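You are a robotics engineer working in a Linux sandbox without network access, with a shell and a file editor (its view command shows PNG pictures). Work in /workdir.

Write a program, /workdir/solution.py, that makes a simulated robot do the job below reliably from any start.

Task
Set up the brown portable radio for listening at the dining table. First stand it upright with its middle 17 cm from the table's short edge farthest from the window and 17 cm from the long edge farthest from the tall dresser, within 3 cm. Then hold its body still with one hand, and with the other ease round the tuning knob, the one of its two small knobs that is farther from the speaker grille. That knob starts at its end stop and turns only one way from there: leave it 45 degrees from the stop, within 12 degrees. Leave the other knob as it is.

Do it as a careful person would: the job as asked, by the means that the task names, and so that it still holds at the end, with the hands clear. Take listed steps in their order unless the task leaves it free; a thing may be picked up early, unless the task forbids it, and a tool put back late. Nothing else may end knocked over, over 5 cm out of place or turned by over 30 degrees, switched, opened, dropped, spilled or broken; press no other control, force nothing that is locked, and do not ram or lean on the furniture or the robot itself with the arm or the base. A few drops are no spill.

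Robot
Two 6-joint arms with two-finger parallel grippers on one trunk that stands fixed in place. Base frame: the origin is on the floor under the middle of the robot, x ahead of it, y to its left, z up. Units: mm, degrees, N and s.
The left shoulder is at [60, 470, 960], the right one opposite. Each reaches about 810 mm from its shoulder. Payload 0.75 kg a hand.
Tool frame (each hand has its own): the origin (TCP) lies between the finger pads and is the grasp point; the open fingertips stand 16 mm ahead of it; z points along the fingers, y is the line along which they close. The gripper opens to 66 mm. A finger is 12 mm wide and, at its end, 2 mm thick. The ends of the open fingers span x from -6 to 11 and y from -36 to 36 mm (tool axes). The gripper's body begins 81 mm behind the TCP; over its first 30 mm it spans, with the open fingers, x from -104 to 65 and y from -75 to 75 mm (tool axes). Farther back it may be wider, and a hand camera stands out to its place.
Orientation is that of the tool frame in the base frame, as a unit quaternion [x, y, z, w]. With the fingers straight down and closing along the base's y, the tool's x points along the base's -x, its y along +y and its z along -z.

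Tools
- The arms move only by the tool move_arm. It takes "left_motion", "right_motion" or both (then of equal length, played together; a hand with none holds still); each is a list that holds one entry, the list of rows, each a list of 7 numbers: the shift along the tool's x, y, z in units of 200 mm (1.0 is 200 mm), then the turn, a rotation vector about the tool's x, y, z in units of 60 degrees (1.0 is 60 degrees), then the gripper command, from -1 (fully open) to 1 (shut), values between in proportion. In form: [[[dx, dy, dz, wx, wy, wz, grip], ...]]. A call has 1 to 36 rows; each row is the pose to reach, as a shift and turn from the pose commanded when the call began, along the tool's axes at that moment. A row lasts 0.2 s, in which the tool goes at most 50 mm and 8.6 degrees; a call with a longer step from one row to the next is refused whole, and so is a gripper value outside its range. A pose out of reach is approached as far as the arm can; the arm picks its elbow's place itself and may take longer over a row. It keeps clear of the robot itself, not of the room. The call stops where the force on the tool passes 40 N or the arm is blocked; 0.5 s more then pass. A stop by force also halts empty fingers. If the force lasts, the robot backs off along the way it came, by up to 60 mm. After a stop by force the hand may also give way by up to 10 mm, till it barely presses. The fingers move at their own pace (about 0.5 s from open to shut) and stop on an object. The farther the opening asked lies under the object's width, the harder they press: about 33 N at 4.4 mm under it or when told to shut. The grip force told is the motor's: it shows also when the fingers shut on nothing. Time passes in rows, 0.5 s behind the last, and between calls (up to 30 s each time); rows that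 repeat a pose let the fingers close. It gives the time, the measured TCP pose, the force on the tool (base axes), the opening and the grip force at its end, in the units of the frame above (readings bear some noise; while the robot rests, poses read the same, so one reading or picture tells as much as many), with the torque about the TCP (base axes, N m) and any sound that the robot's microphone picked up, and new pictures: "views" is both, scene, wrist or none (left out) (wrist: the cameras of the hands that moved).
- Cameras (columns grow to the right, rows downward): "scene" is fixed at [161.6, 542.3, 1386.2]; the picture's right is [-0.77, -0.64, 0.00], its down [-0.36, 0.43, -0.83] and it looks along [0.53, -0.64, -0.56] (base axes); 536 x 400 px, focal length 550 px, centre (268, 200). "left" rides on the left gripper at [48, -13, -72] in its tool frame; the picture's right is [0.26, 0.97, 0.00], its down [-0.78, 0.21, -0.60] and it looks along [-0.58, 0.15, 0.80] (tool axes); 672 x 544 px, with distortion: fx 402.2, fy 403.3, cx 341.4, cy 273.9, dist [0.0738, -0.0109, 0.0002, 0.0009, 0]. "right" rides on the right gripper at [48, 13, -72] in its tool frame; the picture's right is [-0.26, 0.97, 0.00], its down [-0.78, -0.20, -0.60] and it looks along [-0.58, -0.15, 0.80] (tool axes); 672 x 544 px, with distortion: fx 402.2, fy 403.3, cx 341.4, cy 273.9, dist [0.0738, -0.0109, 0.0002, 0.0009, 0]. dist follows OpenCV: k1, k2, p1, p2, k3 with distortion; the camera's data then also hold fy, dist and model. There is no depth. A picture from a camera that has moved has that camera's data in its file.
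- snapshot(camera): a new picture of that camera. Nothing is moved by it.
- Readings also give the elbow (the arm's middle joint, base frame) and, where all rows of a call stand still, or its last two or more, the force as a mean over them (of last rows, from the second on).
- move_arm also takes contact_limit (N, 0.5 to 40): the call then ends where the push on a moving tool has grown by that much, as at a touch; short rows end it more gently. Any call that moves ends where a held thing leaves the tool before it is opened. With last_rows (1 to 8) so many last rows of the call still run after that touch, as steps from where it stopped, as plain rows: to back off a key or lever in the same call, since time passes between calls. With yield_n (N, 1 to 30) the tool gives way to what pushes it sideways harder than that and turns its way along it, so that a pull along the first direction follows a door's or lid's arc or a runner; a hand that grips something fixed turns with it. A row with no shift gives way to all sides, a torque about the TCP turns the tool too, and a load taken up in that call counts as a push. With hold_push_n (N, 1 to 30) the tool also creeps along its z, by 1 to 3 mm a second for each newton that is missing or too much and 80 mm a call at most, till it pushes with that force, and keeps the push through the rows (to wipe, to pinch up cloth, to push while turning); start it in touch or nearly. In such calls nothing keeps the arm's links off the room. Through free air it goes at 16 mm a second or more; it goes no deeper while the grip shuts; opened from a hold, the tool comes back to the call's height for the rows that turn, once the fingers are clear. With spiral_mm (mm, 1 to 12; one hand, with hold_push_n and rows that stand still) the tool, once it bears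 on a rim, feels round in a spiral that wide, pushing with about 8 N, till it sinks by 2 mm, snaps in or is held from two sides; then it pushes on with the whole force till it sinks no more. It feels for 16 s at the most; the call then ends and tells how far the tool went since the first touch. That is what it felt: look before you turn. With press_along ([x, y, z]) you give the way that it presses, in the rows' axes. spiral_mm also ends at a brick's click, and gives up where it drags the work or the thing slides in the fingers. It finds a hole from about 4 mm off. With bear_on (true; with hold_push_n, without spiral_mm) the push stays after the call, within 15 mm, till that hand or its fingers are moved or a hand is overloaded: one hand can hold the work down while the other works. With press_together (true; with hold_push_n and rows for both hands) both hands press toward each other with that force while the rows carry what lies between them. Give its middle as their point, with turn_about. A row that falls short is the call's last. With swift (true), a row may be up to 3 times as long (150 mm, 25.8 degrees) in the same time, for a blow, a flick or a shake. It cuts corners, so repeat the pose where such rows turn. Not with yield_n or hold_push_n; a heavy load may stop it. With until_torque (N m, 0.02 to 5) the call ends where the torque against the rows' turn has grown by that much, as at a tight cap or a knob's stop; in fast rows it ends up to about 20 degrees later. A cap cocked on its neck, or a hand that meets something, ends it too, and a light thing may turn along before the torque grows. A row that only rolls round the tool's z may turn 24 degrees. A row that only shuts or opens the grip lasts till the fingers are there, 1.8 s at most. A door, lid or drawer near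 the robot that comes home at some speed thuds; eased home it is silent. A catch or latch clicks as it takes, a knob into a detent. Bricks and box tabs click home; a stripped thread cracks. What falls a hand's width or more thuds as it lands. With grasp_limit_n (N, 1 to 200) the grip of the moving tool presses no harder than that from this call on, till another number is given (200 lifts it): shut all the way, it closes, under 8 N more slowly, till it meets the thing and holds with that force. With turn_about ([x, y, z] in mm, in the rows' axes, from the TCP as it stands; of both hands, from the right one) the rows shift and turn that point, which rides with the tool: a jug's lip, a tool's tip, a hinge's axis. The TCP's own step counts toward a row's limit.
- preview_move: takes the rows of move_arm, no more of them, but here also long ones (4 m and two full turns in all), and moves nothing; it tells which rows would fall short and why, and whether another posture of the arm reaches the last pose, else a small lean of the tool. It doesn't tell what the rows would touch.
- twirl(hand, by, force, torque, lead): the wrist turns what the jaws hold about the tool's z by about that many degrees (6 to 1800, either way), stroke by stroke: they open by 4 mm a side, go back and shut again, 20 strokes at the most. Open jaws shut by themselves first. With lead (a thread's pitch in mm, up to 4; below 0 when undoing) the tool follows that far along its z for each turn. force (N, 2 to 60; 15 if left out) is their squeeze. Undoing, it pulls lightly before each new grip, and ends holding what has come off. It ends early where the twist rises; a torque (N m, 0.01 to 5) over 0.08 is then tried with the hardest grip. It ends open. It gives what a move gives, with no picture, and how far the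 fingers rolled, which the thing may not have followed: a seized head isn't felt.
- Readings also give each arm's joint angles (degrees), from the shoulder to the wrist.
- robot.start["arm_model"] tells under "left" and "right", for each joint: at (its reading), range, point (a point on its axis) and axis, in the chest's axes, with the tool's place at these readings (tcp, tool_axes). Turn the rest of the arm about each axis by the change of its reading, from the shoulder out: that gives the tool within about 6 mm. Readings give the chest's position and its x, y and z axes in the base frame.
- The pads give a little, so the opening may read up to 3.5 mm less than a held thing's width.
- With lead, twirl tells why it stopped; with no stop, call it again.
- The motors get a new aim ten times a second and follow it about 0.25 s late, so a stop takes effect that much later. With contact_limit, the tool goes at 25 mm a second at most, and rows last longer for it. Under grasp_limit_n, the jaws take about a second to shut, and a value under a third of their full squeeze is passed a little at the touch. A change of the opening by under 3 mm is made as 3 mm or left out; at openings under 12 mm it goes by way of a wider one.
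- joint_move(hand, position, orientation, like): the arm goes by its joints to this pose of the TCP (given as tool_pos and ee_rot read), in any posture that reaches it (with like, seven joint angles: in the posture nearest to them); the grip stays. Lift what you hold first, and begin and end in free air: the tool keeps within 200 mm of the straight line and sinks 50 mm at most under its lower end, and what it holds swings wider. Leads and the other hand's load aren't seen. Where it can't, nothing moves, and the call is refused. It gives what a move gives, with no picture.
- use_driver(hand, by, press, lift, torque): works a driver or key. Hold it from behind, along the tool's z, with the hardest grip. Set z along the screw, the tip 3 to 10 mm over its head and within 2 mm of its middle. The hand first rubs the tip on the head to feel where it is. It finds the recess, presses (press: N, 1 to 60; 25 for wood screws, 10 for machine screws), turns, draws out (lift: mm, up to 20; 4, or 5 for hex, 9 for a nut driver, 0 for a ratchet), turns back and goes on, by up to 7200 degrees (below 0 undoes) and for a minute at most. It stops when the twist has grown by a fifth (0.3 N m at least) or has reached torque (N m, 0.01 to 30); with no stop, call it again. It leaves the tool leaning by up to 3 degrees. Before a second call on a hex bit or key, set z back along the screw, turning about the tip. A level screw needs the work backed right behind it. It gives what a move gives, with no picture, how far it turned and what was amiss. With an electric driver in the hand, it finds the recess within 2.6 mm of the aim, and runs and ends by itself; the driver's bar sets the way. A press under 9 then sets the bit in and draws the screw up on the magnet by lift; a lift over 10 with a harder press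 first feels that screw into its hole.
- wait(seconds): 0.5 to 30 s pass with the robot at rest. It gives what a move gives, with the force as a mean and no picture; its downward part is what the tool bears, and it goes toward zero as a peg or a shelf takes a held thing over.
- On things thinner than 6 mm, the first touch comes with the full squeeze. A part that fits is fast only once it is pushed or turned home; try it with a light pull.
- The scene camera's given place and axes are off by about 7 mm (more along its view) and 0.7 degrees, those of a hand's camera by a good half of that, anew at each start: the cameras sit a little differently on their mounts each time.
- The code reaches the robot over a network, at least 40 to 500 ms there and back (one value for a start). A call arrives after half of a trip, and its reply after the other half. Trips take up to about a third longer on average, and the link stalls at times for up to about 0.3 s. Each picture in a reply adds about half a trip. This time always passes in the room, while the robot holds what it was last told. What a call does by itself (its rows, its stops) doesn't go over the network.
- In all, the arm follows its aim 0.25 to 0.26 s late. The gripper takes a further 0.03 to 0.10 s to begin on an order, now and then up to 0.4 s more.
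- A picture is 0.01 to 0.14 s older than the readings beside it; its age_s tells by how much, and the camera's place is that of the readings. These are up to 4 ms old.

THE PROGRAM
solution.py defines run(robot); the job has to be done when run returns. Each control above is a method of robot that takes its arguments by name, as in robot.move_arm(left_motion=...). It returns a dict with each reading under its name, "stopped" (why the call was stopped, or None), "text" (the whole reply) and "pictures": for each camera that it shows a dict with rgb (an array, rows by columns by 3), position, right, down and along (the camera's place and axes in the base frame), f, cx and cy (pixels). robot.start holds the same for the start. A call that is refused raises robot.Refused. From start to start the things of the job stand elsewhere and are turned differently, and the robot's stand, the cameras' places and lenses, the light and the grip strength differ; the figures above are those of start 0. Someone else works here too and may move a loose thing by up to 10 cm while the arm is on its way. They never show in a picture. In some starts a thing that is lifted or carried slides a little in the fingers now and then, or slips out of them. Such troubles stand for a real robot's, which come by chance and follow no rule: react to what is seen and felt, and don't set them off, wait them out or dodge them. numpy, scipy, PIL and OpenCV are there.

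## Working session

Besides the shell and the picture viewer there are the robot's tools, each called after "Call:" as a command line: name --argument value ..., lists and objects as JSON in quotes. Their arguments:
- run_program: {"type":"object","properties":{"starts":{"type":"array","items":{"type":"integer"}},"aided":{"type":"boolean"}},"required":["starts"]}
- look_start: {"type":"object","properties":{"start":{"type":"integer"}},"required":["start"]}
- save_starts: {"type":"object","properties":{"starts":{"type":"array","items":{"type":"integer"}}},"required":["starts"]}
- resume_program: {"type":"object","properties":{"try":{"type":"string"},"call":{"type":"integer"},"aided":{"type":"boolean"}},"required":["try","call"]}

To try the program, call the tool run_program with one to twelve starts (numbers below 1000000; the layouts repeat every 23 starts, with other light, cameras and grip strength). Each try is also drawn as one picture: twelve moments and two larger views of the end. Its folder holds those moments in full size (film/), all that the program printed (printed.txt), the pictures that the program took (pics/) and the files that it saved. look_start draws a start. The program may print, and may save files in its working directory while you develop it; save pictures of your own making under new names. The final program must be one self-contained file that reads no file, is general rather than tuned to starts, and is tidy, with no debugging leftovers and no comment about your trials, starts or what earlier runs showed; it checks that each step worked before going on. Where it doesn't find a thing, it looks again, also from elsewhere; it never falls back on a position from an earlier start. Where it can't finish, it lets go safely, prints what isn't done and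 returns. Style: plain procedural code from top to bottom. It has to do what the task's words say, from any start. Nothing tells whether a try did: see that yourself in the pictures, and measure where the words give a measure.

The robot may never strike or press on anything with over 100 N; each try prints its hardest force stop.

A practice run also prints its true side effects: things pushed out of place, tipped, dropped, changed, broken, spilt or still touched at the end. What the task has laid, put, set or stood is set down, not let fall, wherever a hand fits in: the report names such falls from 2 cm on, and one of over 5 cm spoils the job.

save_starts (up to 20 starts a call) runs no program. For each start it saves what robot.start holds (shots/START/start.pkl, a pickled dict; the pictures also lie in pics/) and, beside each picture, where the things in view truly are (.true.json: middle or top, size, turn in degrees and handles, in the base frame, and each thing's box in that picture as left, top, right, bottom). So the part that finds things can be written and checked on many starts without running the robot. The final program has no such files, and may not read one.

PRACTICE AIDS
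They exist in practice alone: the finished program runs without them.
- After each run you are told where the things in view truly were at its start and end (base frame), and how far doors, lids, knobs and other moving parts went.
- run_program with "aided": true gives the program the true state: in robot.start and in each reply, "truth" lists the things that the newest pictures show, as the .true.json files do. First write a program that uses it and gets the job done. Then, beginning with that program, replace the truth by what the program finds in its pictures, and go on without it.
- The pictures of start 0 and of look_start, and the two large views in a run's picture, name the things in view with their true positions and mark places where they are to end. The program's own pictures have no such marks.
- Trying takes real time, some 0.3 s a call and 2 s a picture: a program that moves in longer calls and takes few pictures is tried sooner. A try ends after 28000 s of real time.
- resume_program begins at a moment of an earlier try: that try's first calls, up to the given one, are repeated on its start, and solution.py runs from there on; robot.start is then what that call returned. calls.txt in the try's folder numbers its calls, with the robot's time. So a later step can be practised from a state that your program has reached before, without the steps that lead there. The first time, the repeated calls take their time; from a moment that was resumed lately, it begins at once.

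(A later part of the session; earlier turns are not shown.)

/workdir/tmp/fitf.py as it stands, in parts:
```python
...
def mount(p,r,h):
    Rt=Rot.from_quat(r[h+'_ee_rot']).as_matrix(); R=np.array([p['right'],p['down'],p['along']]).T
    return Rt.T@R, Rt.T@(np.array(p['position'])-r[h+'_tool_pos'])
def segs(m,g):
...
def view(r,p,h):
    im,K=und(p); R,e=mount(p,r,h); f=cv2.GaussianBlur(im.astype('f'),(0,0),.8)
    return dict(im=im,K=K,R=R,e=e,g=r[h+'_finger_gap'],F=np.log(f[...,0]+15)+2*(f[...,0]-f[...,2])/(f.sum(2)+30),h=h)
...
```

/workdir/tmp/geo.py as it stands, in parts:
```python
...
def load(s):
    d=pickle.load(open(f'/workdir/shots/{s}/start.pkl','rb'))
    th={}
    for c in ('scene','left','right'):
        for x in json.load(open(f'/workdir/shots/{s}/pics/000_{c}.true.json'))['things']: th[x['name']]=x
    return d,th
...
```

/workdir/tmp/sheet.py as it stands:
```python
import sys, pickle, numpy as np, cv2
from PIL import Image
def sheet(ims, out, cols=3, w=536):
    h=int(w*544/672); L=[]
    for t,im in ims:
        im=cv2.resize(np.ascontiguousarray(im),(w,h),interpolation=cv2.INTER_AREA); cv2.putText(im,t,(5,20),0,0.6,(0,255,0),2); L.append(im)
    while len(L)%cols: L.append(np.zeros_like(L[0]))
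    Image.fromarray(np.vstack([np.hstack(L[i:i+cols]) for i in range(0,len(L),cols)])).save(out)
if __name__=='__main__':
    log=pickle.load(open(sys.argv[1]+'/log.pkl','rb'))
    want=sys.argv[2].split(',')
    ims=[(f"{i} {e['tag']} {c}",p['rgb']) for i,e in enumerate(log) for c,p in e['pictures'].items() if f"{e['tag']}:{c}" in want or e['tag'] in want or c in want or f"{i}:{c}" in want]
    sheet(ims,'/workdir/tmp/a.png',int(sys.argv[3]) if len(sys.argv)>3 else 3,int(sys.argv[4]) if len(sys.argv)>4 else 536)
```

View /workdir/tmp/a.png

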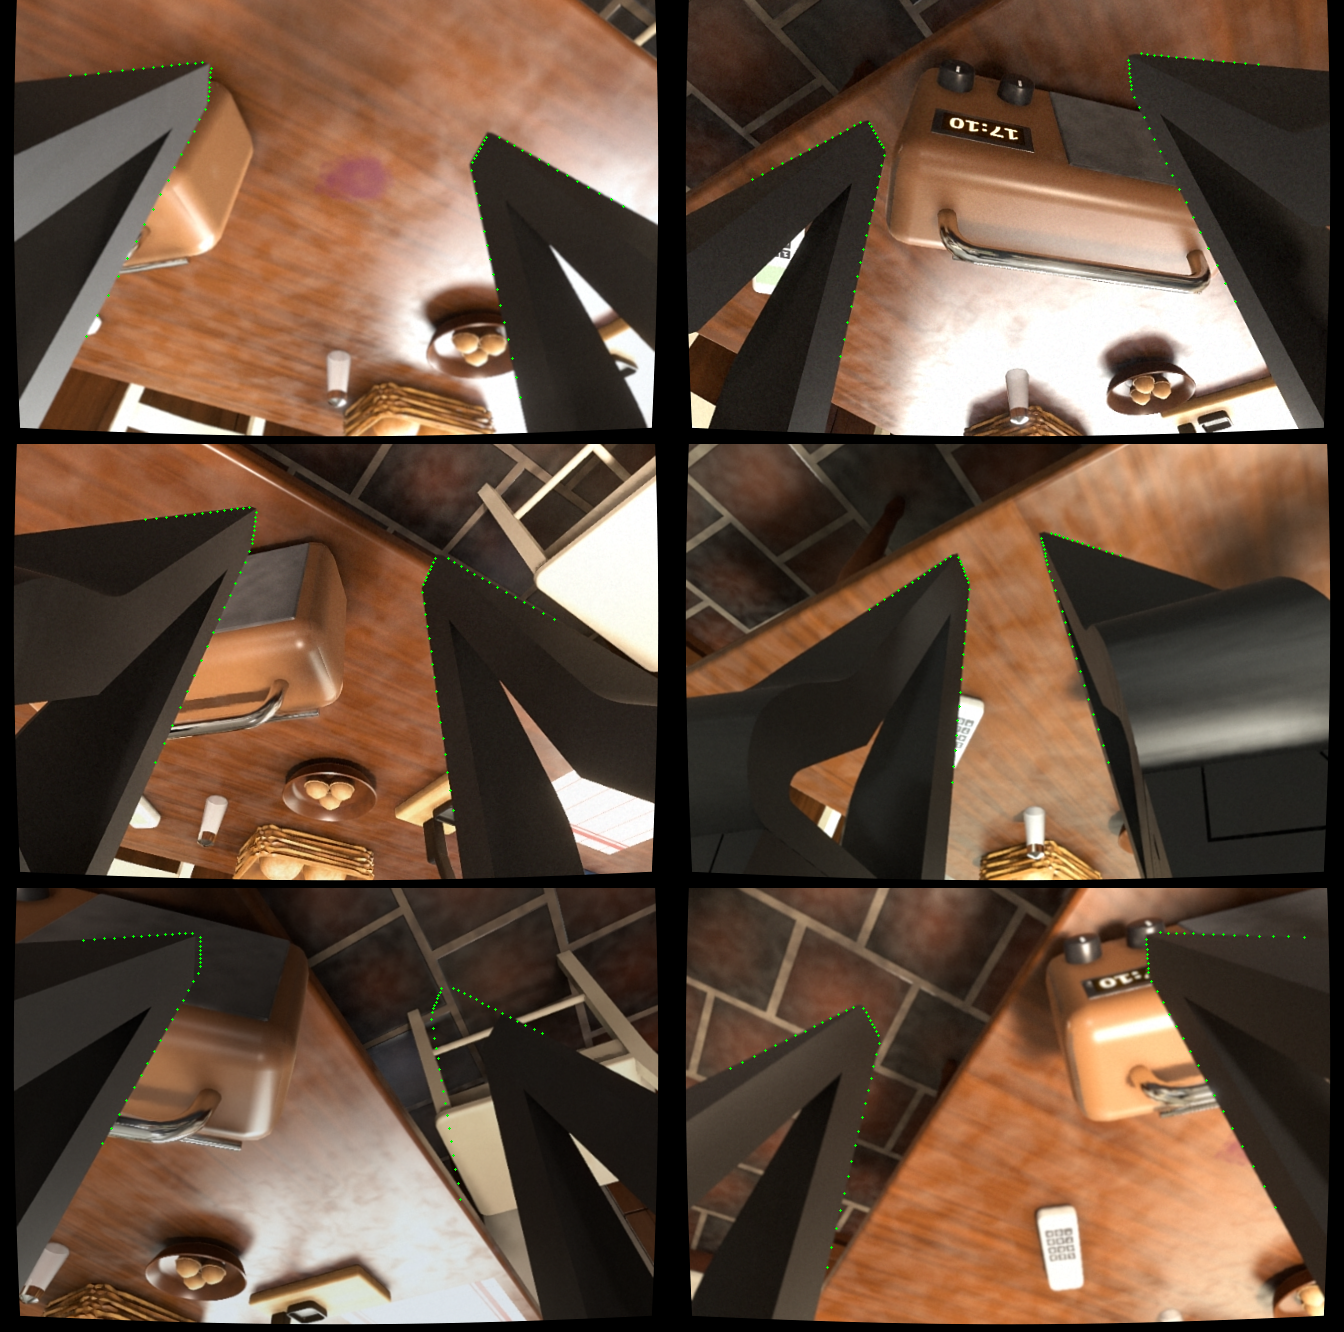

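```bash
cd /workdir; cat > dev/p0_head.py <<'E'
"""Stand the radio near the table's corner, hold it, and turn its tuning knob by 45 degrees.

Lengths are in mm and angles in degrees. A pose is a 4 x 4 matrix. The radio's frame has its
origin on the table under its middle, x toward its back, y toward the grille's end and z up.
"""
import cv2
import numpy as np
from scipy.spatial.transform import Rotation

# The job.
FROM_EDGES = 170.0
KNOB_TURN = 45.0

# The room: the robot stands at the table's corner that is farthest from window and dresser.
TABLE_Z = 760.0

# The radio.
BODY_LOW, BODY_HIGH = np.array([-43.0, -130.0, 10.5]), np.array([43.0, 130.0, 155.5])
BODY_ROUNDING = 17.5
GRILLE = (-44.5, -18.5, 113.5, 28.0, 137.5)  # x, then from and to in y and in z
DISPLAY = (-43.0, -109.0, -42.5, 99.0, 131.0)
TUNING_KNOB, VOLUME_KNOB = np.array([-57.5, -98.8, 56.0]), np.array([-57.5, -51.8, 56.0])  # faces
KNOB_RADIUS = 13.0
HANDLE_Z, HANDLE_RADIUS, HANDLE_HALF, HANDLE_BEND = 186.5, 5.0, 89.0, 21.0

# The robot.
HANDS = ("left", "right")
SIDE = {"left": 1, "right": -1}
WIDE_OPEN = 66.0
# A finger's outline in tool axes, y counted outward from its pad: back, tip and inner edge.
FINGER = np.array([[14.2, 14.3, -14.0], [8.7, 1.8, 14.0], [8.7, 0.0, 14.0], [-1.1, 0.0, 14.0],
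                   [-19.1, 5.1, -34.0]])

X, Y, Z = np.eye(3)
FINGERS_DOWN = np.diag([-1.0, 1.0, -1.0])


class GiveUp(Exception):
    """The job cannot be carried on."""


# ---------------------------------------------------------------- geometry

def unit(v):
    return v / np.linalg.norm(v, axis=-1, keepdims=True)


def turn(axis, degrees):
    return Rotation.from_rotvec(np.multiply.outer(degrees, axis), degrees=True).as_matrix()


def pose(axes, place):
    place = np.asarray(place, float)
    result = np.zeros(np.broadcast_shapes(np.shape(axes)[:-2], place.shape[:-1]) + (4, 4))
    result[..., :3, :3], result[..., :3, 3], result[..., 3, 3] = axes, place, 1.0
    return result


def inverse(frame):
    return np.linalg.inv(frame)


def carry_points(frame, points):
    return points @ np.swapaxes(frame[..., :3, :3], -1, -2) + frame[..., None, :3, 3]


def rotation_vector(axes):
    return Rotation.from_matrix(axes).as_rotvec(degrees=True)


def bearing(v):
    return np.degrees(np.arctan2(v[1], v[0]))


def upright(place, yaw):
    """The pose of a thing that stands on the table."""
    return pose(turn(Z, yaw), [place[0], place[1], TABLE_Z])


def grid(*ranges):
    return np.stack(np.meshgrid(*ranges, indexing="ij"), -1).reshape(-1, len(ranges))


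def segment(start, end, count, margin=0.08):
    """Points along a straight line, and its direction at each."""
    start, end = np.array(start, float), np.array(end, float)
    points = start + np.linspace(margin, 1 - margin, count)[:, None] * (end - start)
    return points, np.tile(unit(end - start), (count, 1))

E
cat > dev/p1_see.py <<'E'

# ---------------------------------------------------------------- pictures

def make_view(picture):
    """An undistorted picture with its camera's pose and the cues that the searches use."""
    lens = np.array([[picture["f"], 0, picture["cx"] - 0.5],
                     [0, picture.get("fy", picture["f"]), picture["cy"] - 0.5], [0, 0, 1]])
    distortion = np.array(picture.get("dist", np.zeros(5)), float)
    rgb = np.ascontiguousarray(picture["rgb"][..., :3]).astype(np.float32)
    free = cv2.undistort(np.ones(rgb.shape[:2], np.float32), lens, distortion) > 0.99
    free = cv2.erode(free.astype(np.uint8), np.ones((7, 7), np.uint8), borderValue=0)
    rgb = cv2.GaussianBlur(cv2.undistort(rgb, lens, distortion), (0, 0), 0.7)
    brown = (rgb[..., 0] - rgb[..., 2]) / (rgb.sum(2) + 30)
    light = np.log(rgb + 15)
    axes = Rotation.from_matrix(np.array([picture[k] for k in ("right", "down", "along")]).T)
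    return {"lens": lens, "camera": pose(axes.as_matrix(), picture["position"]), "free": free,
            "brown": brown, "light": light, "wood": light[..., 0] + 2 * brown,
            "cues": np.dstack([3 * brown, light])}


def project(view, camera, points):
    """Pixels of points, for one camera pose or many, given in the points' frame."""
    local = (points - camera[..., None, :3, 3]) @ camera[..., :3, :3]
    flat = local[..., :2] / np.maximum(local[..., 2:], 1.0)
    flat[local[..., 2] < 5] = -9.0
    return flat * np.diag(view["lens"])[:2] + view["lens"][:2, 2]


def sample(image, pixels):
    """The picture's values between its pixels; zero outside it."""
    flat = pixels.reshape(-1, pixels.shape[-2], 2).astype(np.float32)
    parts = [cv2.remap(image, flat[i:i + 30000], None, cv2.INTER_LINEAR)
             for i in range(0, len(flat), 30000)]
    return np.concatenate(parts).reshape(pixels.shape[:-1] + image.shape[2:])


def edge_normals(view, camera, points, along, outward):
    pixels = project(view, camera, points)
    tangent = project(view, camera, points + 0.1 * along) - pixels
    normal = unit(tangent[:, ::-1] * [-1, 1] + 1e-9)
    side = ((project(view, camera, points + 0.1 * outward) - pixels) * normal).sum(1)
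    return pixels, normal * np.where(side < 0, -1, 1)[:, None]


def steps_across(image, pixels, normal, reach):
    """How much the picture rises across each point of an outline, at offsets up to reach."""
    offsets = np.arange(-np.ceil(reach) - 1.5, np.ceil(reach) + 1.6, 0.5)
    lines = pixels[:, None] + offsets[:, None] * normal[:, None]
    beside = 1.5 * (normal[:, ::-1] * [-1, 1])[:, None]
    profile = sum(sample(image, lines + k * beside) for k in (-1, 0, 1)) / 3
    return offsets[2:-2], profile[:, 4:] - profile[:, :-4]


def strongest(offsets, steps, reach):
    """Offset and height of the best step on each line; near ones are preferred."""
    best = np.clip(np.argmax(steps * np.exp(-0.5 * (offsets / reach) ** 2), 1), 1, len(offsets) - 2)
    before, peak, after = (steps[np.arange(len(best)), best + k] for k in (-1, 0, 1))
    fine = np.clip(0.5 * (before - after) / np.minimum(before - 2 * peak + after, -1e-6), -1, 1)
    return offsets[best] + 0.5 * fine, peak


def improve_camera(view, camera, expected, spread, points, normal, miss, weight):
    """One least-squares step that brings an outline onto its edges.

    spread tells how far the camera may be turned (3) and shifted (3) from the expected pose.
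    """
    rays = points - camera[:3, 3]
    local = rays @ camera[:3, :3]
    pull = normal * np.diag(view["lens"])[:2] / np.maximum(local[:, 2:], 1.0)
    pull = np.c_[pull, -(pull * local[:, :2]).sum(1) / np.maximum(local[:, 2], 1.0)]
    pull = pull @ camera[:3, :3].T
    slope = -np.c_[np.radians(np.cross(rays, pull)), pull]
    away = np.r_[rotation_vector(camera[:3, :3] @ expected[:3, :3].T), camera[:3, 3] - expected[:3, 3]]
    stiffness = 1 / np.square(spread)
    step = np.linalg.solve(slope.T * weight @ slope + np.diag(stiffness),
                           slope.T @ (weight * miss) - stiffness * away)
    turned = Rotation.from_rotvec(step[:3], degrees=True).as_matrix() @ camera[:3, :3]
    return pose(turned, camera[:3, 3] + step[3:])


# ---------------------------------------------------------------- the fingers in a hand's picture

def finger_corners(side, gap):
    return (FINGER + [0, gap / 2, 0]) * [1, side, 1]


def finger_outline(gap):
    parts = []
    for side in (1, -1):
        corners = finger_corners(side, gap)
        for a, b, count, out in ((1, 0, 14, (1, side, 0)), (2, 3, 8, (0, -side, 1)),
                                 (3, 4, 16, (-1, -side, 0))):
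            parts.append((*segment(corners[a], corners[b], count), np.tile(out, (count, 1))))
    return [np.vstack(part) for part in zip(*parts)]


def fit_mount(view, wood, nominal):
    """Where the camera sits on its hand, told by where the open fingers show against the wood."""
    points, along, outward = finger_outline(WIDE_OPEN)
    _, normal = edge_normals(view, nominal, points, along, outward)
    shifts = grid(np.arange(-11, 11.1), np.arange(-11, 11.1), np.arange(-18, 18.1, 2))
    shifts = shifts @ nominal[:3, :3].T
    pixels = project(view, pose(nominal[:3, :3], nominal[:3, 3] + shifts), points)
    soft = cv2.GaussianBlur(wood, (0, 0), 2.0)
    contrast = sample(soft, pixels + 5 * normal) - sample(soft, pixels - 5 * normal)
    mount = pose(nominal[:3, :3], nominal[:3, 3] + shifts[np.argmax(np.tanh(contrast).sum(1))])
    for reach in (6, 4, 3, 3):
        pixels, normal = edge_normals(view, mount, points, along, outward)
        miss, height = strongest(*steps_across(wood, pixels, normal, reach), reach)
        weight = np.clip(height / 0.2, 0, 1) / (1 + (3 * miss / reach) ** 2) ** 2 / 4
        mount = improve_camera(view, mount, nominal, [0.25] * 3 + [4] * 3, points, normal, miss, weight)
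    return mount, np.mean((height > 0.06) & (np.abs(miss) < 2))


def hide_fingers(view, mount, gap):
    hidden = np.zeros_like(view["free"])
    for side in (1, -1):
        back, tip, corner, heel, inner = project(view, mount, finger_corners(side, gap))
        shape = [tip + 900 * unit(back - tip), tip, corner, heel, heel + 900 * unit(inner - heel)]
        cv2.fillPoly(hidden, [np.array(shape).astype(np.int32)], 1)
    view["free"][cv2.dilate(hidden, np.ones((11, 11), np.uint8)) > 0] = 0


# ---------------------------------------------------------------- finding the radio

def rims(centres, along, radius, eye):
    """The two lines where a round bar ends as seen from eye: points, directions and normals."""
    toward = eye - centres
    toward -= (toward * along).sum(1, keepdims=True) * along
    near = np.minimum(radius / np.linalg.norm(toward, axis=1, keepdims=True), 1)
    across = np.cross(along, unit(toward)) * np.sqrt(1 - near ** 2)
    normal = np.vstack([near * unit(toward) + across, near * unit(toward) - across])
    return np.tile(centres, (2, 1)) + radius * normal, np.tile(along, (2, 1)), normal


def radio_outline(eye):
    """The radio's edges that show from eye: points, directions, outward sides, and whether
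    each parts something grey from the brown front."""
    parts = []

    def add(points, along, outward, on_front, shows):
        outward = np.broadcast_to(outward, points.shape)
        parts.append((points[shows], along[shows], outward[shows], np.full(shows.sum(), on_front)))

    def facing(points):
        return -unit(eye - points)[:, 0]

    for (x, y0, y1, z0, z1), count in ((GRILLE, 14), (DISPLAY, 8)):
        for a, b, out in (((y0, z0), (y1, z0), -Z), ((y0, z1), (y1, z1), Z),
                          ((y0, z0), (y0, z1), -Y), ((y1, z0), (y1, z1), Y)):
            points, along = segment((x, *a), (x, *b), count)
            points[(eye - points) @ out > 0, 0] = BODY_LOW[0]
            add(points, along, out, True, facing(points) > 0.15)
    spokes = turn(X, np.arange(0, 360, 18)) @ Y
    for knob in (TUNING_KNOB, VOLUME_KNOB):
        points = knob + KNOB_RADIUS * spokes
        points[((eye - points) * spokes).sum(1) > 0, 0] = BODY_LOW[0]
        add(points, np.cross(X, spokes), spokes, True, facing(points) > 0.15)
    low, high = BODY_LOW + BODY_ROUNDING, BODY_HIGH - BODY_ROUNDING
    for axis, count in ((0, 5), (1, 18), (2, 10)):
        for signs in ((-1, -1), (-1, 1), (1, -1), (1, 1)):
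            signs = np.insert(signs, axis, 0)
            ends = np.where(signs > 0, high, low), np.where(signs < 0, low, high)
            points, along, normal = rims(*segment(*ends, count, 0.03), BODY_ROUNDING, eye)
            add(points, along, normal, False, (normal * signs >= 0).all(1))
    straight = HANDLE_HALF - HANDLE_BEND
    bars = [segment((0, -straight, HANDLE_Z), (0, straight, HANDLE_Z), 12, 0.02)]
    for side in (1, -1):
        spokes = turn(X, -side * np.array([20, 45, 70, 90])) @ Z
        centre = np.array([0, side * straight, HANDLE_Z - HANDLE_BEND])
        bars.append((centre + HANDLE_BEND * spokes, np.cross(X, spokes)))
    for bar in bars:
        points, along, normal = rims(*bar, HANDLE_RADIUS, eye)
        sight = points + np.arange(15, 125, 15)[:, None, None] * unit(eye - points)
        clear = np.linalg.norm(sight - np.clip(sight, low, high), axis=2) > BODY_ROUNDING
        add(points, along, normal, False, clear.all(0))
    return [np.concatenate(part) for part in zip(*parts)]


def follow_outline(view, camera, expected, spread, reaches):
    """Refines a camera pose in the radio's frame; also counts the edges that agree with it."""
    for reach in reaches:
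        points, along, outward, on_front = radio_outline(camera[:3, 3])
        pixels, normal = edge_normals(view, camera, points, along, outward)
        shows = sample(view["free"], pixels) > 0
        offsets, steps = steps_across(view["cues"], pixels, normal, reach)
        steps = np.where(on_front[:, None], 1.5 * steps[..., 0] + 0.2 * steps[..., 1],
                         0.6 * np.linalg.norm(steps, axis=2))
        miss, height = strongest(offsets, steps, reach)
        found = shows & (height > 0.06)
        weight = found * np.minimum(height / 0.2, 1) * np.where(on_front, 1, 0.5)
        weight *= 1 / (1 + (2.5 * miss / reach) ** 2) ** 2 / max(1.5, reach / 3) ** 2
        camera = improve_camera(view, camera, expected, spread, points, normal, miss, weight)
    agrees = found & (np.abs(miss) < 1.5)
    return {"camera": camera, "front": (agrees & on_front).sum(), "edges": agrees.sum(),
            "front_share": (agrees & on_front).sum() / max((shows & on_front).sum(), 1),
            "share": agrees.sum() / max(shows.sum(), 1)}


def front_likeness(view, cameras):
    """For many camera poses, how well the picture shows grey grille and knobs on a brown front."""
    grey = [grid([-44], np.linspace(-8, 103, 6), np.linspace(38, 127, 5))]
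    grey += [knob + 6 * grid([1], [-1, 0, 1], [-1, 0, 1]) for knob in (TUNING_KNOB, VOLUME_KNOB)]
    brown = [grid([-43], [-29], np.linspace(30, 135, 10)), grid([-43], np.linspace(-112, -40, 9), [85]),
             grid([-43], [-75], [40, 56, 70]), grid([-41], [-120, 122], np.linspace(30, 135, 7)),
             grid([-41], np.linspace(-105, 105, 9), [20, 146])]
    points = np.vstack(grey + brown)
    label = np.where(np.arange(len(points)) < len(np.vstack(grey)), -1.0, 1.0)
    soft = np.clip(cv2.GaussianBlur(view["brown"], (0, 0), 1.5), 0.03, 0.33)
    scores = []
    for batch in np.array_split(cameras, len(cameras) // 4000 + 1):
        pixels = project(view, batch, points)
        shows = sample(view["free"], pixels).astype(np.float32)
        count = shows.sum(1, keepdims=True) + 1e-6
        seen, wanted = (shows * (v - (shows * v).sum(1, keepdims=True) / count)
                        for v in (sample(soft, pixels), label))
        match = (seen * wanted).sum(1) / np.sqrt(((seen ** 2).sum(1) + 0.1) * ((wanted ** 2).sum(1) + 1))
        ahead = unit(batch[:, :3, 3] - [-43, 0, 80])[:, 0] < -0.15
        scores.append(match * (count[:, 0] / len(points)) ** 0.3 * ahead)
    return np.concatenate(scores)


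def best_of(view, cameras, tilt_spread, tries):
    """Refines the likeliest of the camera poses; gives the radio's pose as this camera sees it."""
    scores = front_likeness(view, cameras)
    marks = project(view, cameras, np.array([TUNING_KNOB, [-44, 110, 135], [-44, -18, 28]]))
    best = None
    for _ in range(tries):
        pick = np.argmax(scores)
        size = view["lens"][0, 0] / np.linalg.norm(cameras[pick, :3, 3] - [-43, 0, 80])
        scores[np.linalg.norm(marks - marks[pick], axis=2).max(1) < 12 * size] = -1
        level = view["camera"].copy()
        level[:3, :3] = turn(Z, bearing(cameras[pick, :3, 0]) - bearing(level[:3, 0])) @ level[:3, :3]
        level[:3, 3] = *cameras[pick, :2, 3], view["camera"][2, 3] - TABLE_Z
        fit = follow_outline(view, cameras[pick], level, [tilt_spread] * 2 + [30, 300, 300, 12],
                             np.maximum(size * np.array([12, 12, 9, 6, 4, 3, 2, 0, 0]), 2.5))
        if best is None or fit["front"] * fit["front_share"] > best["front"] * best["front_share"]:
            best = fit
        if best["front"] >= 70 and best["front_share"] > 0.85:
            break
    best["radio"] = view["camera"] @ inverse(best["camera"])
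    best["sure"] = best["front"] >= 45 and best["front_share"] > 0.65
    return best


def search_radio(view, tilt_spread):
    """Looks for the radio all over the near part of the table."""
    places = grid(np.arange(280, 800, 10), np.arange(-330, 420, 10), np.arange(-72, 73, 12))
    radios = pose(turn(Z, places[:, 2]), np.c_[places[:, :2], np.full(len(places), TABLE_Z)])
    return best_of(view, inverse(radios) @ view["camera"], tilt_spread, 10)


def refind_radio(view, radio):
    """Looks for the radio about where it was, allowing for the hand's unknown lean."""
    camera = inverse(radio) @ view["camera"]
    changes = grid(np.arange(-9, 9.1), np.arange(-9, 9.1), [-6, -3, 0, 3, 6], [-0.08, 0, 0.08])
    leans = Rotation.from_rotvec(changes[:, :3], degrees=True).as_matrix()
    places = camera[:3, 3] + changes[:, 3:] * (camera[:3, 3] - [-43, -30, 80])
    return best_of(view, pose(camera[:3, :3] @ leans, places), 3.5, 6)

E
cat > tmp/ev.py <<'E'
import sys, pickle, glob, time, json
import numpy as np, cv2
from PIL import Image
for f in ('p0_head','p1_see','p2_table'):
    try: exec(open(f'/workdir/dev/{f}.py').read())
    except FileNotFoundError: pass
from sheet import sheet
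def tool_of(r,h): return pose(Rotation.from_quat(r[h+'_ee_rot']).as_matrix(), r[h+'_tool_pos'])
def views_of(log):
    acc={}; out=[]
    for i,e in enumerate(log):
        for c,p in e['pictures'].items():
            v=make_view(p); v['cam']=c; v['tag']=e['tag']; v['i']=i; v['truth']=e.get('truth'); v['r']=e['r']
            if c!='scene':
                T=tool_of(e['r'],c); a=acc.setdefault(c,dict(n=0,w=0,nom=inverse(T)@v['camera'])); gap=e['r'][c+'_finger_gap']
                if gap>65:
                    a['n']+=1; a['w']=a['w']+v['wood']; a['m'],a['q']=fit_mount(v,a['w']/a['n'],a['nom'])
                v['camera']=T@a['m']; hide_fingers(v,a['m'],gap); v['mount']=a['m'];v['mq']=a['q']; v['nom']=a['nom']; v['tool']=T
            out.append(v)
    return out
def drawfit(v,cam,crop=True):
    im=np.clip(np.exp(v['light'])-15,0,255).astype(np.uint8); im[v['free']==0]//=2
    im=cv2.resize(im,None,fx=2,fy=2); P=radio_outline(cam[:3,3])[0]; uv=project(v,cam,P)*2+.5
    for a,b in uv:
        if abs(a)<3000 and abs(b)<3000: cv2.circle(im,(int(round(a)),int(round(b))),2,(0,255,0),-1)
    if crop:
        x0,y0=np.clip(uv.min(0)-40,0,[1100,900]).astype(int); x1,y1=np.clip(uv.max(0)+40,200,3000).astype(int)
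        if im[y0:y1,x0:x1].size: im=im[y0:y1,x0:x1]
    return im
def err(v,fit,T):
    true=inverse(T)@v['camera']; c=fit['camera']
    return rotation_vector(c[:3,:3]@true[:3,:3].T), c[:3,3]-true[:3,3]
def truth_pose(t): r=t['radio']; return upright(r['centre'],r['yaw']+90)
E
cat > tmp/t2.py <<'E'
from ev import *
np.set_printoptions(precision=1,suppress=True,linewidth=200)
ims=[]
for d in sorted(glob.glob('../runs/004_*')):
    V=views_of(pickle.load(open(d+'/log.pkl','rb'))); print(d)
    for c in HANDS: print(c,[(v['mount'][:3,3]-v['nom'][:3,3]).round(1).tolist()+[round(v['mq'],2).item()] for v in V if v['cam']==c][:4], [(v['mount'][:3,3]-v['nom'][:3,3]) for v in V if v['cam']==c][-1])
    for v in V:
        if v['tag'].startswith('gap') or v['tag']=='f' or (v['cam']=='scene' and v['tag'] not in ('start','survey')): continue
        T=truth_pose(v['truth']); t=time.time()
        fit=search_radio(v,1.0 if v['cam']=='scene' else 3.5) if v['tag'] in('start','survey') else refind_radio(v,T)
        a,b=err(v,fit,T)
        if d[-1] in '48' or not fit['sure']: print(' ',v['tag'],v['cam'],fit['sure'],fit['front'],'%.2f'%fit['front_share'],fit['edges'],'%.2f'%fit['share'],a,b,'%.1fs'%(time.time()-t))
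        if not fit['sure'] and v['tag']!='start': ims.append((d[-2:]+v['tag']+v['cam'],drawfit(v,fit['camera'],False)))
sheet(ims[:16],'a.png',4,400)
E
cd tmp; python3 t2.py
```

```text
../runs/004_start1
left [[-3.8, 0.6, 9.4, 0.63], [-3.8, 0.6, 9.6, 0.62], [-3.8, 0.6, 9.6, 0.62], [-3.8, 0.6, 9.6, 0.62]] [-3.8  0.6  9.6]
right [[-3.7, 3.7, 6.7, 0.33], [1.0, 2.1, -4.6, 0.87], [1.0, 2.1, -4.8, 0.97], [1.0, 2.1, -4.8, 0.96]] [ 1.   2.1 -4.7]
  start right False 23 0.92 48 0.94 [1.8 0.4 0.6] [-12.1  -9.6   8.6] 0.6s
  start left False 22 0.88 41 0.66 [-1.7  0.6 -0.1] [-0.2  1.3  3.3] 0.7s
  pre2 left False 0 0.00 8 0.21 [ 0.2  0.8 -5.5] [-17.6 -62.1   0.8] 0.2s
  pre3 left False 0 0.00 7 0.21 [1.5 0.9 4.4] [-28.4 -93.1  -0.9] 0.2s
../runs/004_start15
left [[-2.1, -0.4, -0.5, 0.8], [-2.1, -0.5, -0.7, 0.8], [-2.2, -0.3, -0.2, 1.0], [-2.2, -0.3, -0.2, 1.0]] [-2.2 -0.3 -0.3]
right [[-1.5, -3.3, 2.6, 0.99], [-1.5, -3.2, 2.7, 1.0], [-1.5, -3.2, 2.7, 1.0], [-1.5, -3.2, 2.6, 1.0]] [-1.5 -3.2  2.6]
  start right False 36 0.29 38 0.23 [ -0.6   2.2 -60.2] [-30.5 575.4  -1. ] 0.6s
  start left False 4 0.44 5 0.33 [-0.1 -0.  62.7] [-177.4 -935.4   -0. ] 0.6s
  pre2 left False 0 0.00 9 0.15 [-1.  -0.3 -6. ] [-32.  -37.4   4.7] 0.2s
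  pre3 left False 0 0.00 8 0.22 [-1.3 -0.4 -9.9] [-21.2 -36.6   3.9] 0.2s
../runs/004_start16
left [[-3.0, 5.8, 2.1, 0.93], [-3.1, 5.7, 2.2, 0.92], [-3.1, 5.7, 2.3, 0.96], [-3.1, 5.7, 2.3, 0.97]] [-3.1  5.7  2.2]
right [[5.9, 2.1, -8.8, 0.93], [5.9, 2.2, -8.8, 1.0], [5.9, 2.3, -8.8, 1.0], [5.9, 2.3, -8.8, 1.0]] [ 5.8  2.3 -8.8]
  start right False 36 0.28 63 0.27 [ 1.3  2.6 73.8] [ 194.5 -111.1    5.1] 0.7s
  pre2 left False 0 0.00 14 0.33 [-0.8  2.  -8.2] [-18.8 -21.    3.8] 0.2s
  pre3 left False 0 0.00 7 0.20 [ 0.2  1.1 -4.6] [-21.1 -55.3   0.7] 0.2s
../runs/004_start22
left [[2.5, 2.1, 4.7, 0.46], [2.5, 2.2, 4.8, 0.51], [2.7, 2.0, 4.5, 0.51], [2.6, 2.1, 4.5, 0.51]] [2.5 2.1 4.7]
right [[-2.3, -2.1, 7.5, 0.68], [2.1, -4.2, -2.2, 0.86], [2.1, -4.1, -2.2, 0.99], [2.1, -4.1, -2.3, 0.99]] [ 2.1 -4.  -2.3]
  start scene False 47 0.37 81 0.35 [  0.3   0.3 -27.9] [176.5 306.8  -1.6] 0.6s
  start right False 18 0.42 20 0.27 [ -2.6   3.1 -47.9] [195.1 155.2  -4.2] 0.7s
  survey scene False 32 0.25 73 0.31 [ -0.1   0.1 -24.3] [215.4 255.8   2.1] 0.6s
  pre2 left False 0 0.00 10 0.27 [ -0.4  -0.3 -13.7] [ -3.7 -41.4   1.1] 0.2s
  pre3 left False 0 0.00 4 0.11 [-0.1 -0.2 -5.8] [-22.2 -56.5  -0.6] 0.2s
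  k4 right False 36 0.80 44 0.75 [ 2.1 -1.  -4.1] [15.2 -7.3  0.3] 0.2s
../runs/004_start4
left [[-4.0, 2.3, 8.1, 0.66], [-4.0, 2.2, 8.1, 0.66], [-4.0, 2.2, 8.2, 0.64], [-4.1, 2.2, 8.1, 0.63]] [-1.2 -0.6  1.3]
right [[-5.8, 1.7, 8.9, 0.67], [-1.1, -0.4, -2.7, 0.99], [-1.1, -0.3, -2.7, 0.97], [-7.5, -0.8, 16.7, 0.71]] [-1.1 -0.3 -2.8]
  start scene True 118 0.92 204 0.87 [-0.3 -0.5 -0.3] [-5.7 18.  -1. ] 0.3s
  start right False 21 0.19 24 0.17 [  0.3   0.2 -11.6] [-227.8  244.1   -0.6] 0.7s
  start left False 24 0.67 49 0.62 [-4.2  0.6  0.6] [-4.9  3.  -0.6] 0.7s
  survey scene True 122 0.95 201 0.86 [-0.2 -0.5 -0.2] [-5.1 15.2 -1.9] 0.3s
  survey right True 95 0.74 159 0.68 [ 2.6 -1.4  0.5] [-8.4 -5.4 -1.5] 0.6s
  survey left True 108 0.84 187 0.80 [-2.7  3.3 -1.1] [-10.3  11.9   8.4] 0.6s
  pre0 left True 96 0.78 159 0.72 [-3.7  1.5  0.4] [-5.8  7.   3.4] 0.2s
  pre1 left True 56 0.75 82 0.59 [-3.4 -1.3  1.9] [-12.4  22.4  10.4] 0.2s
  pre2 left False 0 0.00 10 0.20 [-1.8  0.2 -7.9] [-23.  -48.7   3.4] 0.2s
  pre3 left False 0 0.00 8 0.20 [ -1.    0.5 -10.8] [-16.3 -31.8   3. ] 0.2s
  k0 right True 91 0.91 148 0.83 [ 2.6 -1.9  2.2] [-17.3  -1.3  -1.7] 0.1s
  k1 right True 92 0.98 127 0.85 [1.3 0.5 2.5] [-33.    1.7   6.3] 0.1s
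  k2 right True 67 0.71 102 0.62 [2.4 1.6 5.2] [-29.1  -0.3   6.6] 0.3s
  k3 right False 40 0.44 65 0.41 [2.8 2.5 8.8] [-24.7  -6.2   8.3] 0.3s
  k4 right True 53 0.84 69 0.74 [0.7 0.8 1.9] [-15.    7.1  -2.8] 0.3s
../runs/004_start8
left [[-0.8, 2.9, -3.0, 0.91], [-0.8, 2.8, -2.9, 1.0], [-0.8, 2.8, -2.9, 0.99], [-0.8, 2.8, -2.9, 1.0]] [-0.8  2.8 -2.9]
right [[-0.9, -2.0, 5.6, 0.68], [3.6, -4.2, -4.0, 0.96], [3.6, -4.2, -4.1, 1.0], [3.6, -4.1, -4.2, 1.0]] [ 3.6 -4.1 -4.3]
  start scene True 102 0.80 166 0.71 [-0.1  0.1 -1.3] [11.5 16.7  2.3] 0.6s
  start right False 23 0.45 27 0.32 [ -0.9   2.4 -45.6] [188.5 210.5   0.9] 0.6s
  start left True 67 0.86 95 0.77 [-3.5  1.7  5.4] [0.3 2.5 1. ] 0.7s
  survey scene True 115 0.90 200 0.85 [ 0.  -0.2 -1. ] [ 6.5 12.2 -0.8] 0.3s
  survey right True 86 0.67 175 0.75 [ 2.4 -2.1 -0.1] [-6.  -0.1 -4.5] 0.7s
  survey left True 116 0.91 210 0.90 [-0.9  2.7  4. ] [-9.   8.6  0.4] 0.6s
  pre0 left True 98 0.78 158 0.72 [-5.3  3.1  4.3] [ 0.3  2.6 -4.6] 0.2s
  pre1 left True 54 0.73 76 0.54 [-4.7  0.3  5. ] [-24.2  23.7  15.2] 0.3s
  pre2 left False 3 0.11 10 0.14 [-3.3 -0.6 -5.8] [-40.4  -2.1   6. ] 0.2s
  pre3 left False 0 0.00 7 0.17 [-0.8  0.9 -5.3] [-21.7 -39.9   2.1] 0.2s
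  k0 right True 93 0.87 144 0.77 [ 1.9 -3.4  0. ] [-20.3   7.   -5.1] 0.1s
  k1 right True 79 0.93 113 0.84 [ 1.8 -1.1  1.6] [-9.9  6.6 -1.7] 0.1s
  k2 right True 80 0.94 120 0.89 [ 1.7 -2.   1.7] [-9.2  6.1 -3.3] 0.1s
  k3 right True 80 0.94 122 0.90 [ 1.8 -2.3  1.7] [-9.3  6.  -4.3] 0.1s
  k4 right True 67 0.99 85 0.88 [ 1.3 -0.4  1.4] [-10.9   8.1  -0.4] 0.3s
```

View /workdir/tmp/a.png

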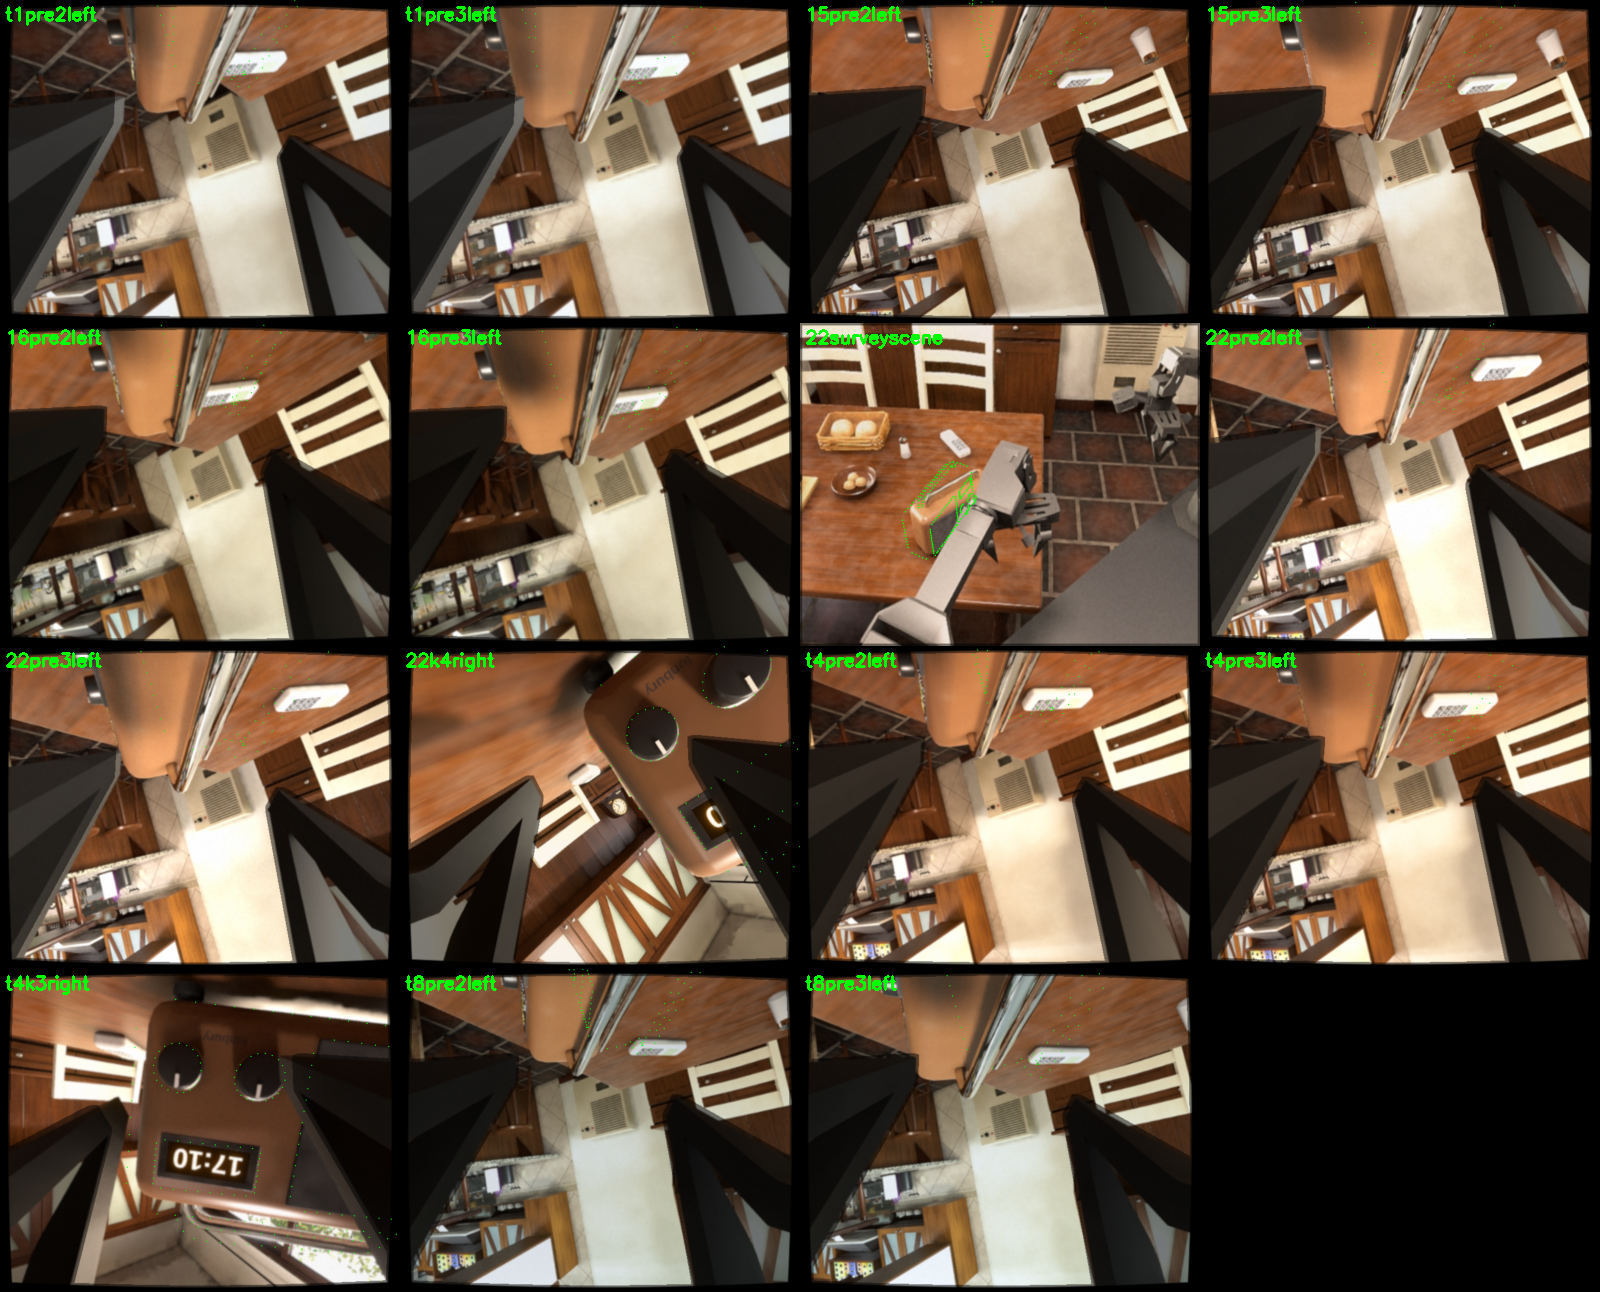

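```bash
cd /workdir/tmp; cat > t3.py <<'E'
from ev import *
ims=[]
for d,c in (('1','left'),('22','left'),('4','right')):
    V=[v for v in views_of(pickle.load(open(f'../runs/004_start{d}/log.pkl','rb'))) if v['cam']==c][:3]
    b=np.mean([v['brown'] for v in V],0); l=np.mean([v['light'][...,0] for v in V],0)
    g=0
    for v in V:
        gx=cv2.Sobel(v['cues'],cv2.CV_32F,1,0)/8; gy=cv2.Sobel(v['cues'],cv2.CV_32F,0,1)/8; m=np.sqrt((gx**2+gy**2).sum(2)); g=g+np.log(m+0.01)/len(V)
    for x in (b/0.35,(l-2.8)/2.8,(g+4.6)/3.5): ims.append(('',np.dstack([np.clip(x*255,0,255).astype(np.uint8)]*3)))
sheet(ims,'a.png',3,450)
E
python3 t3.py
```

```text
(no output)
```

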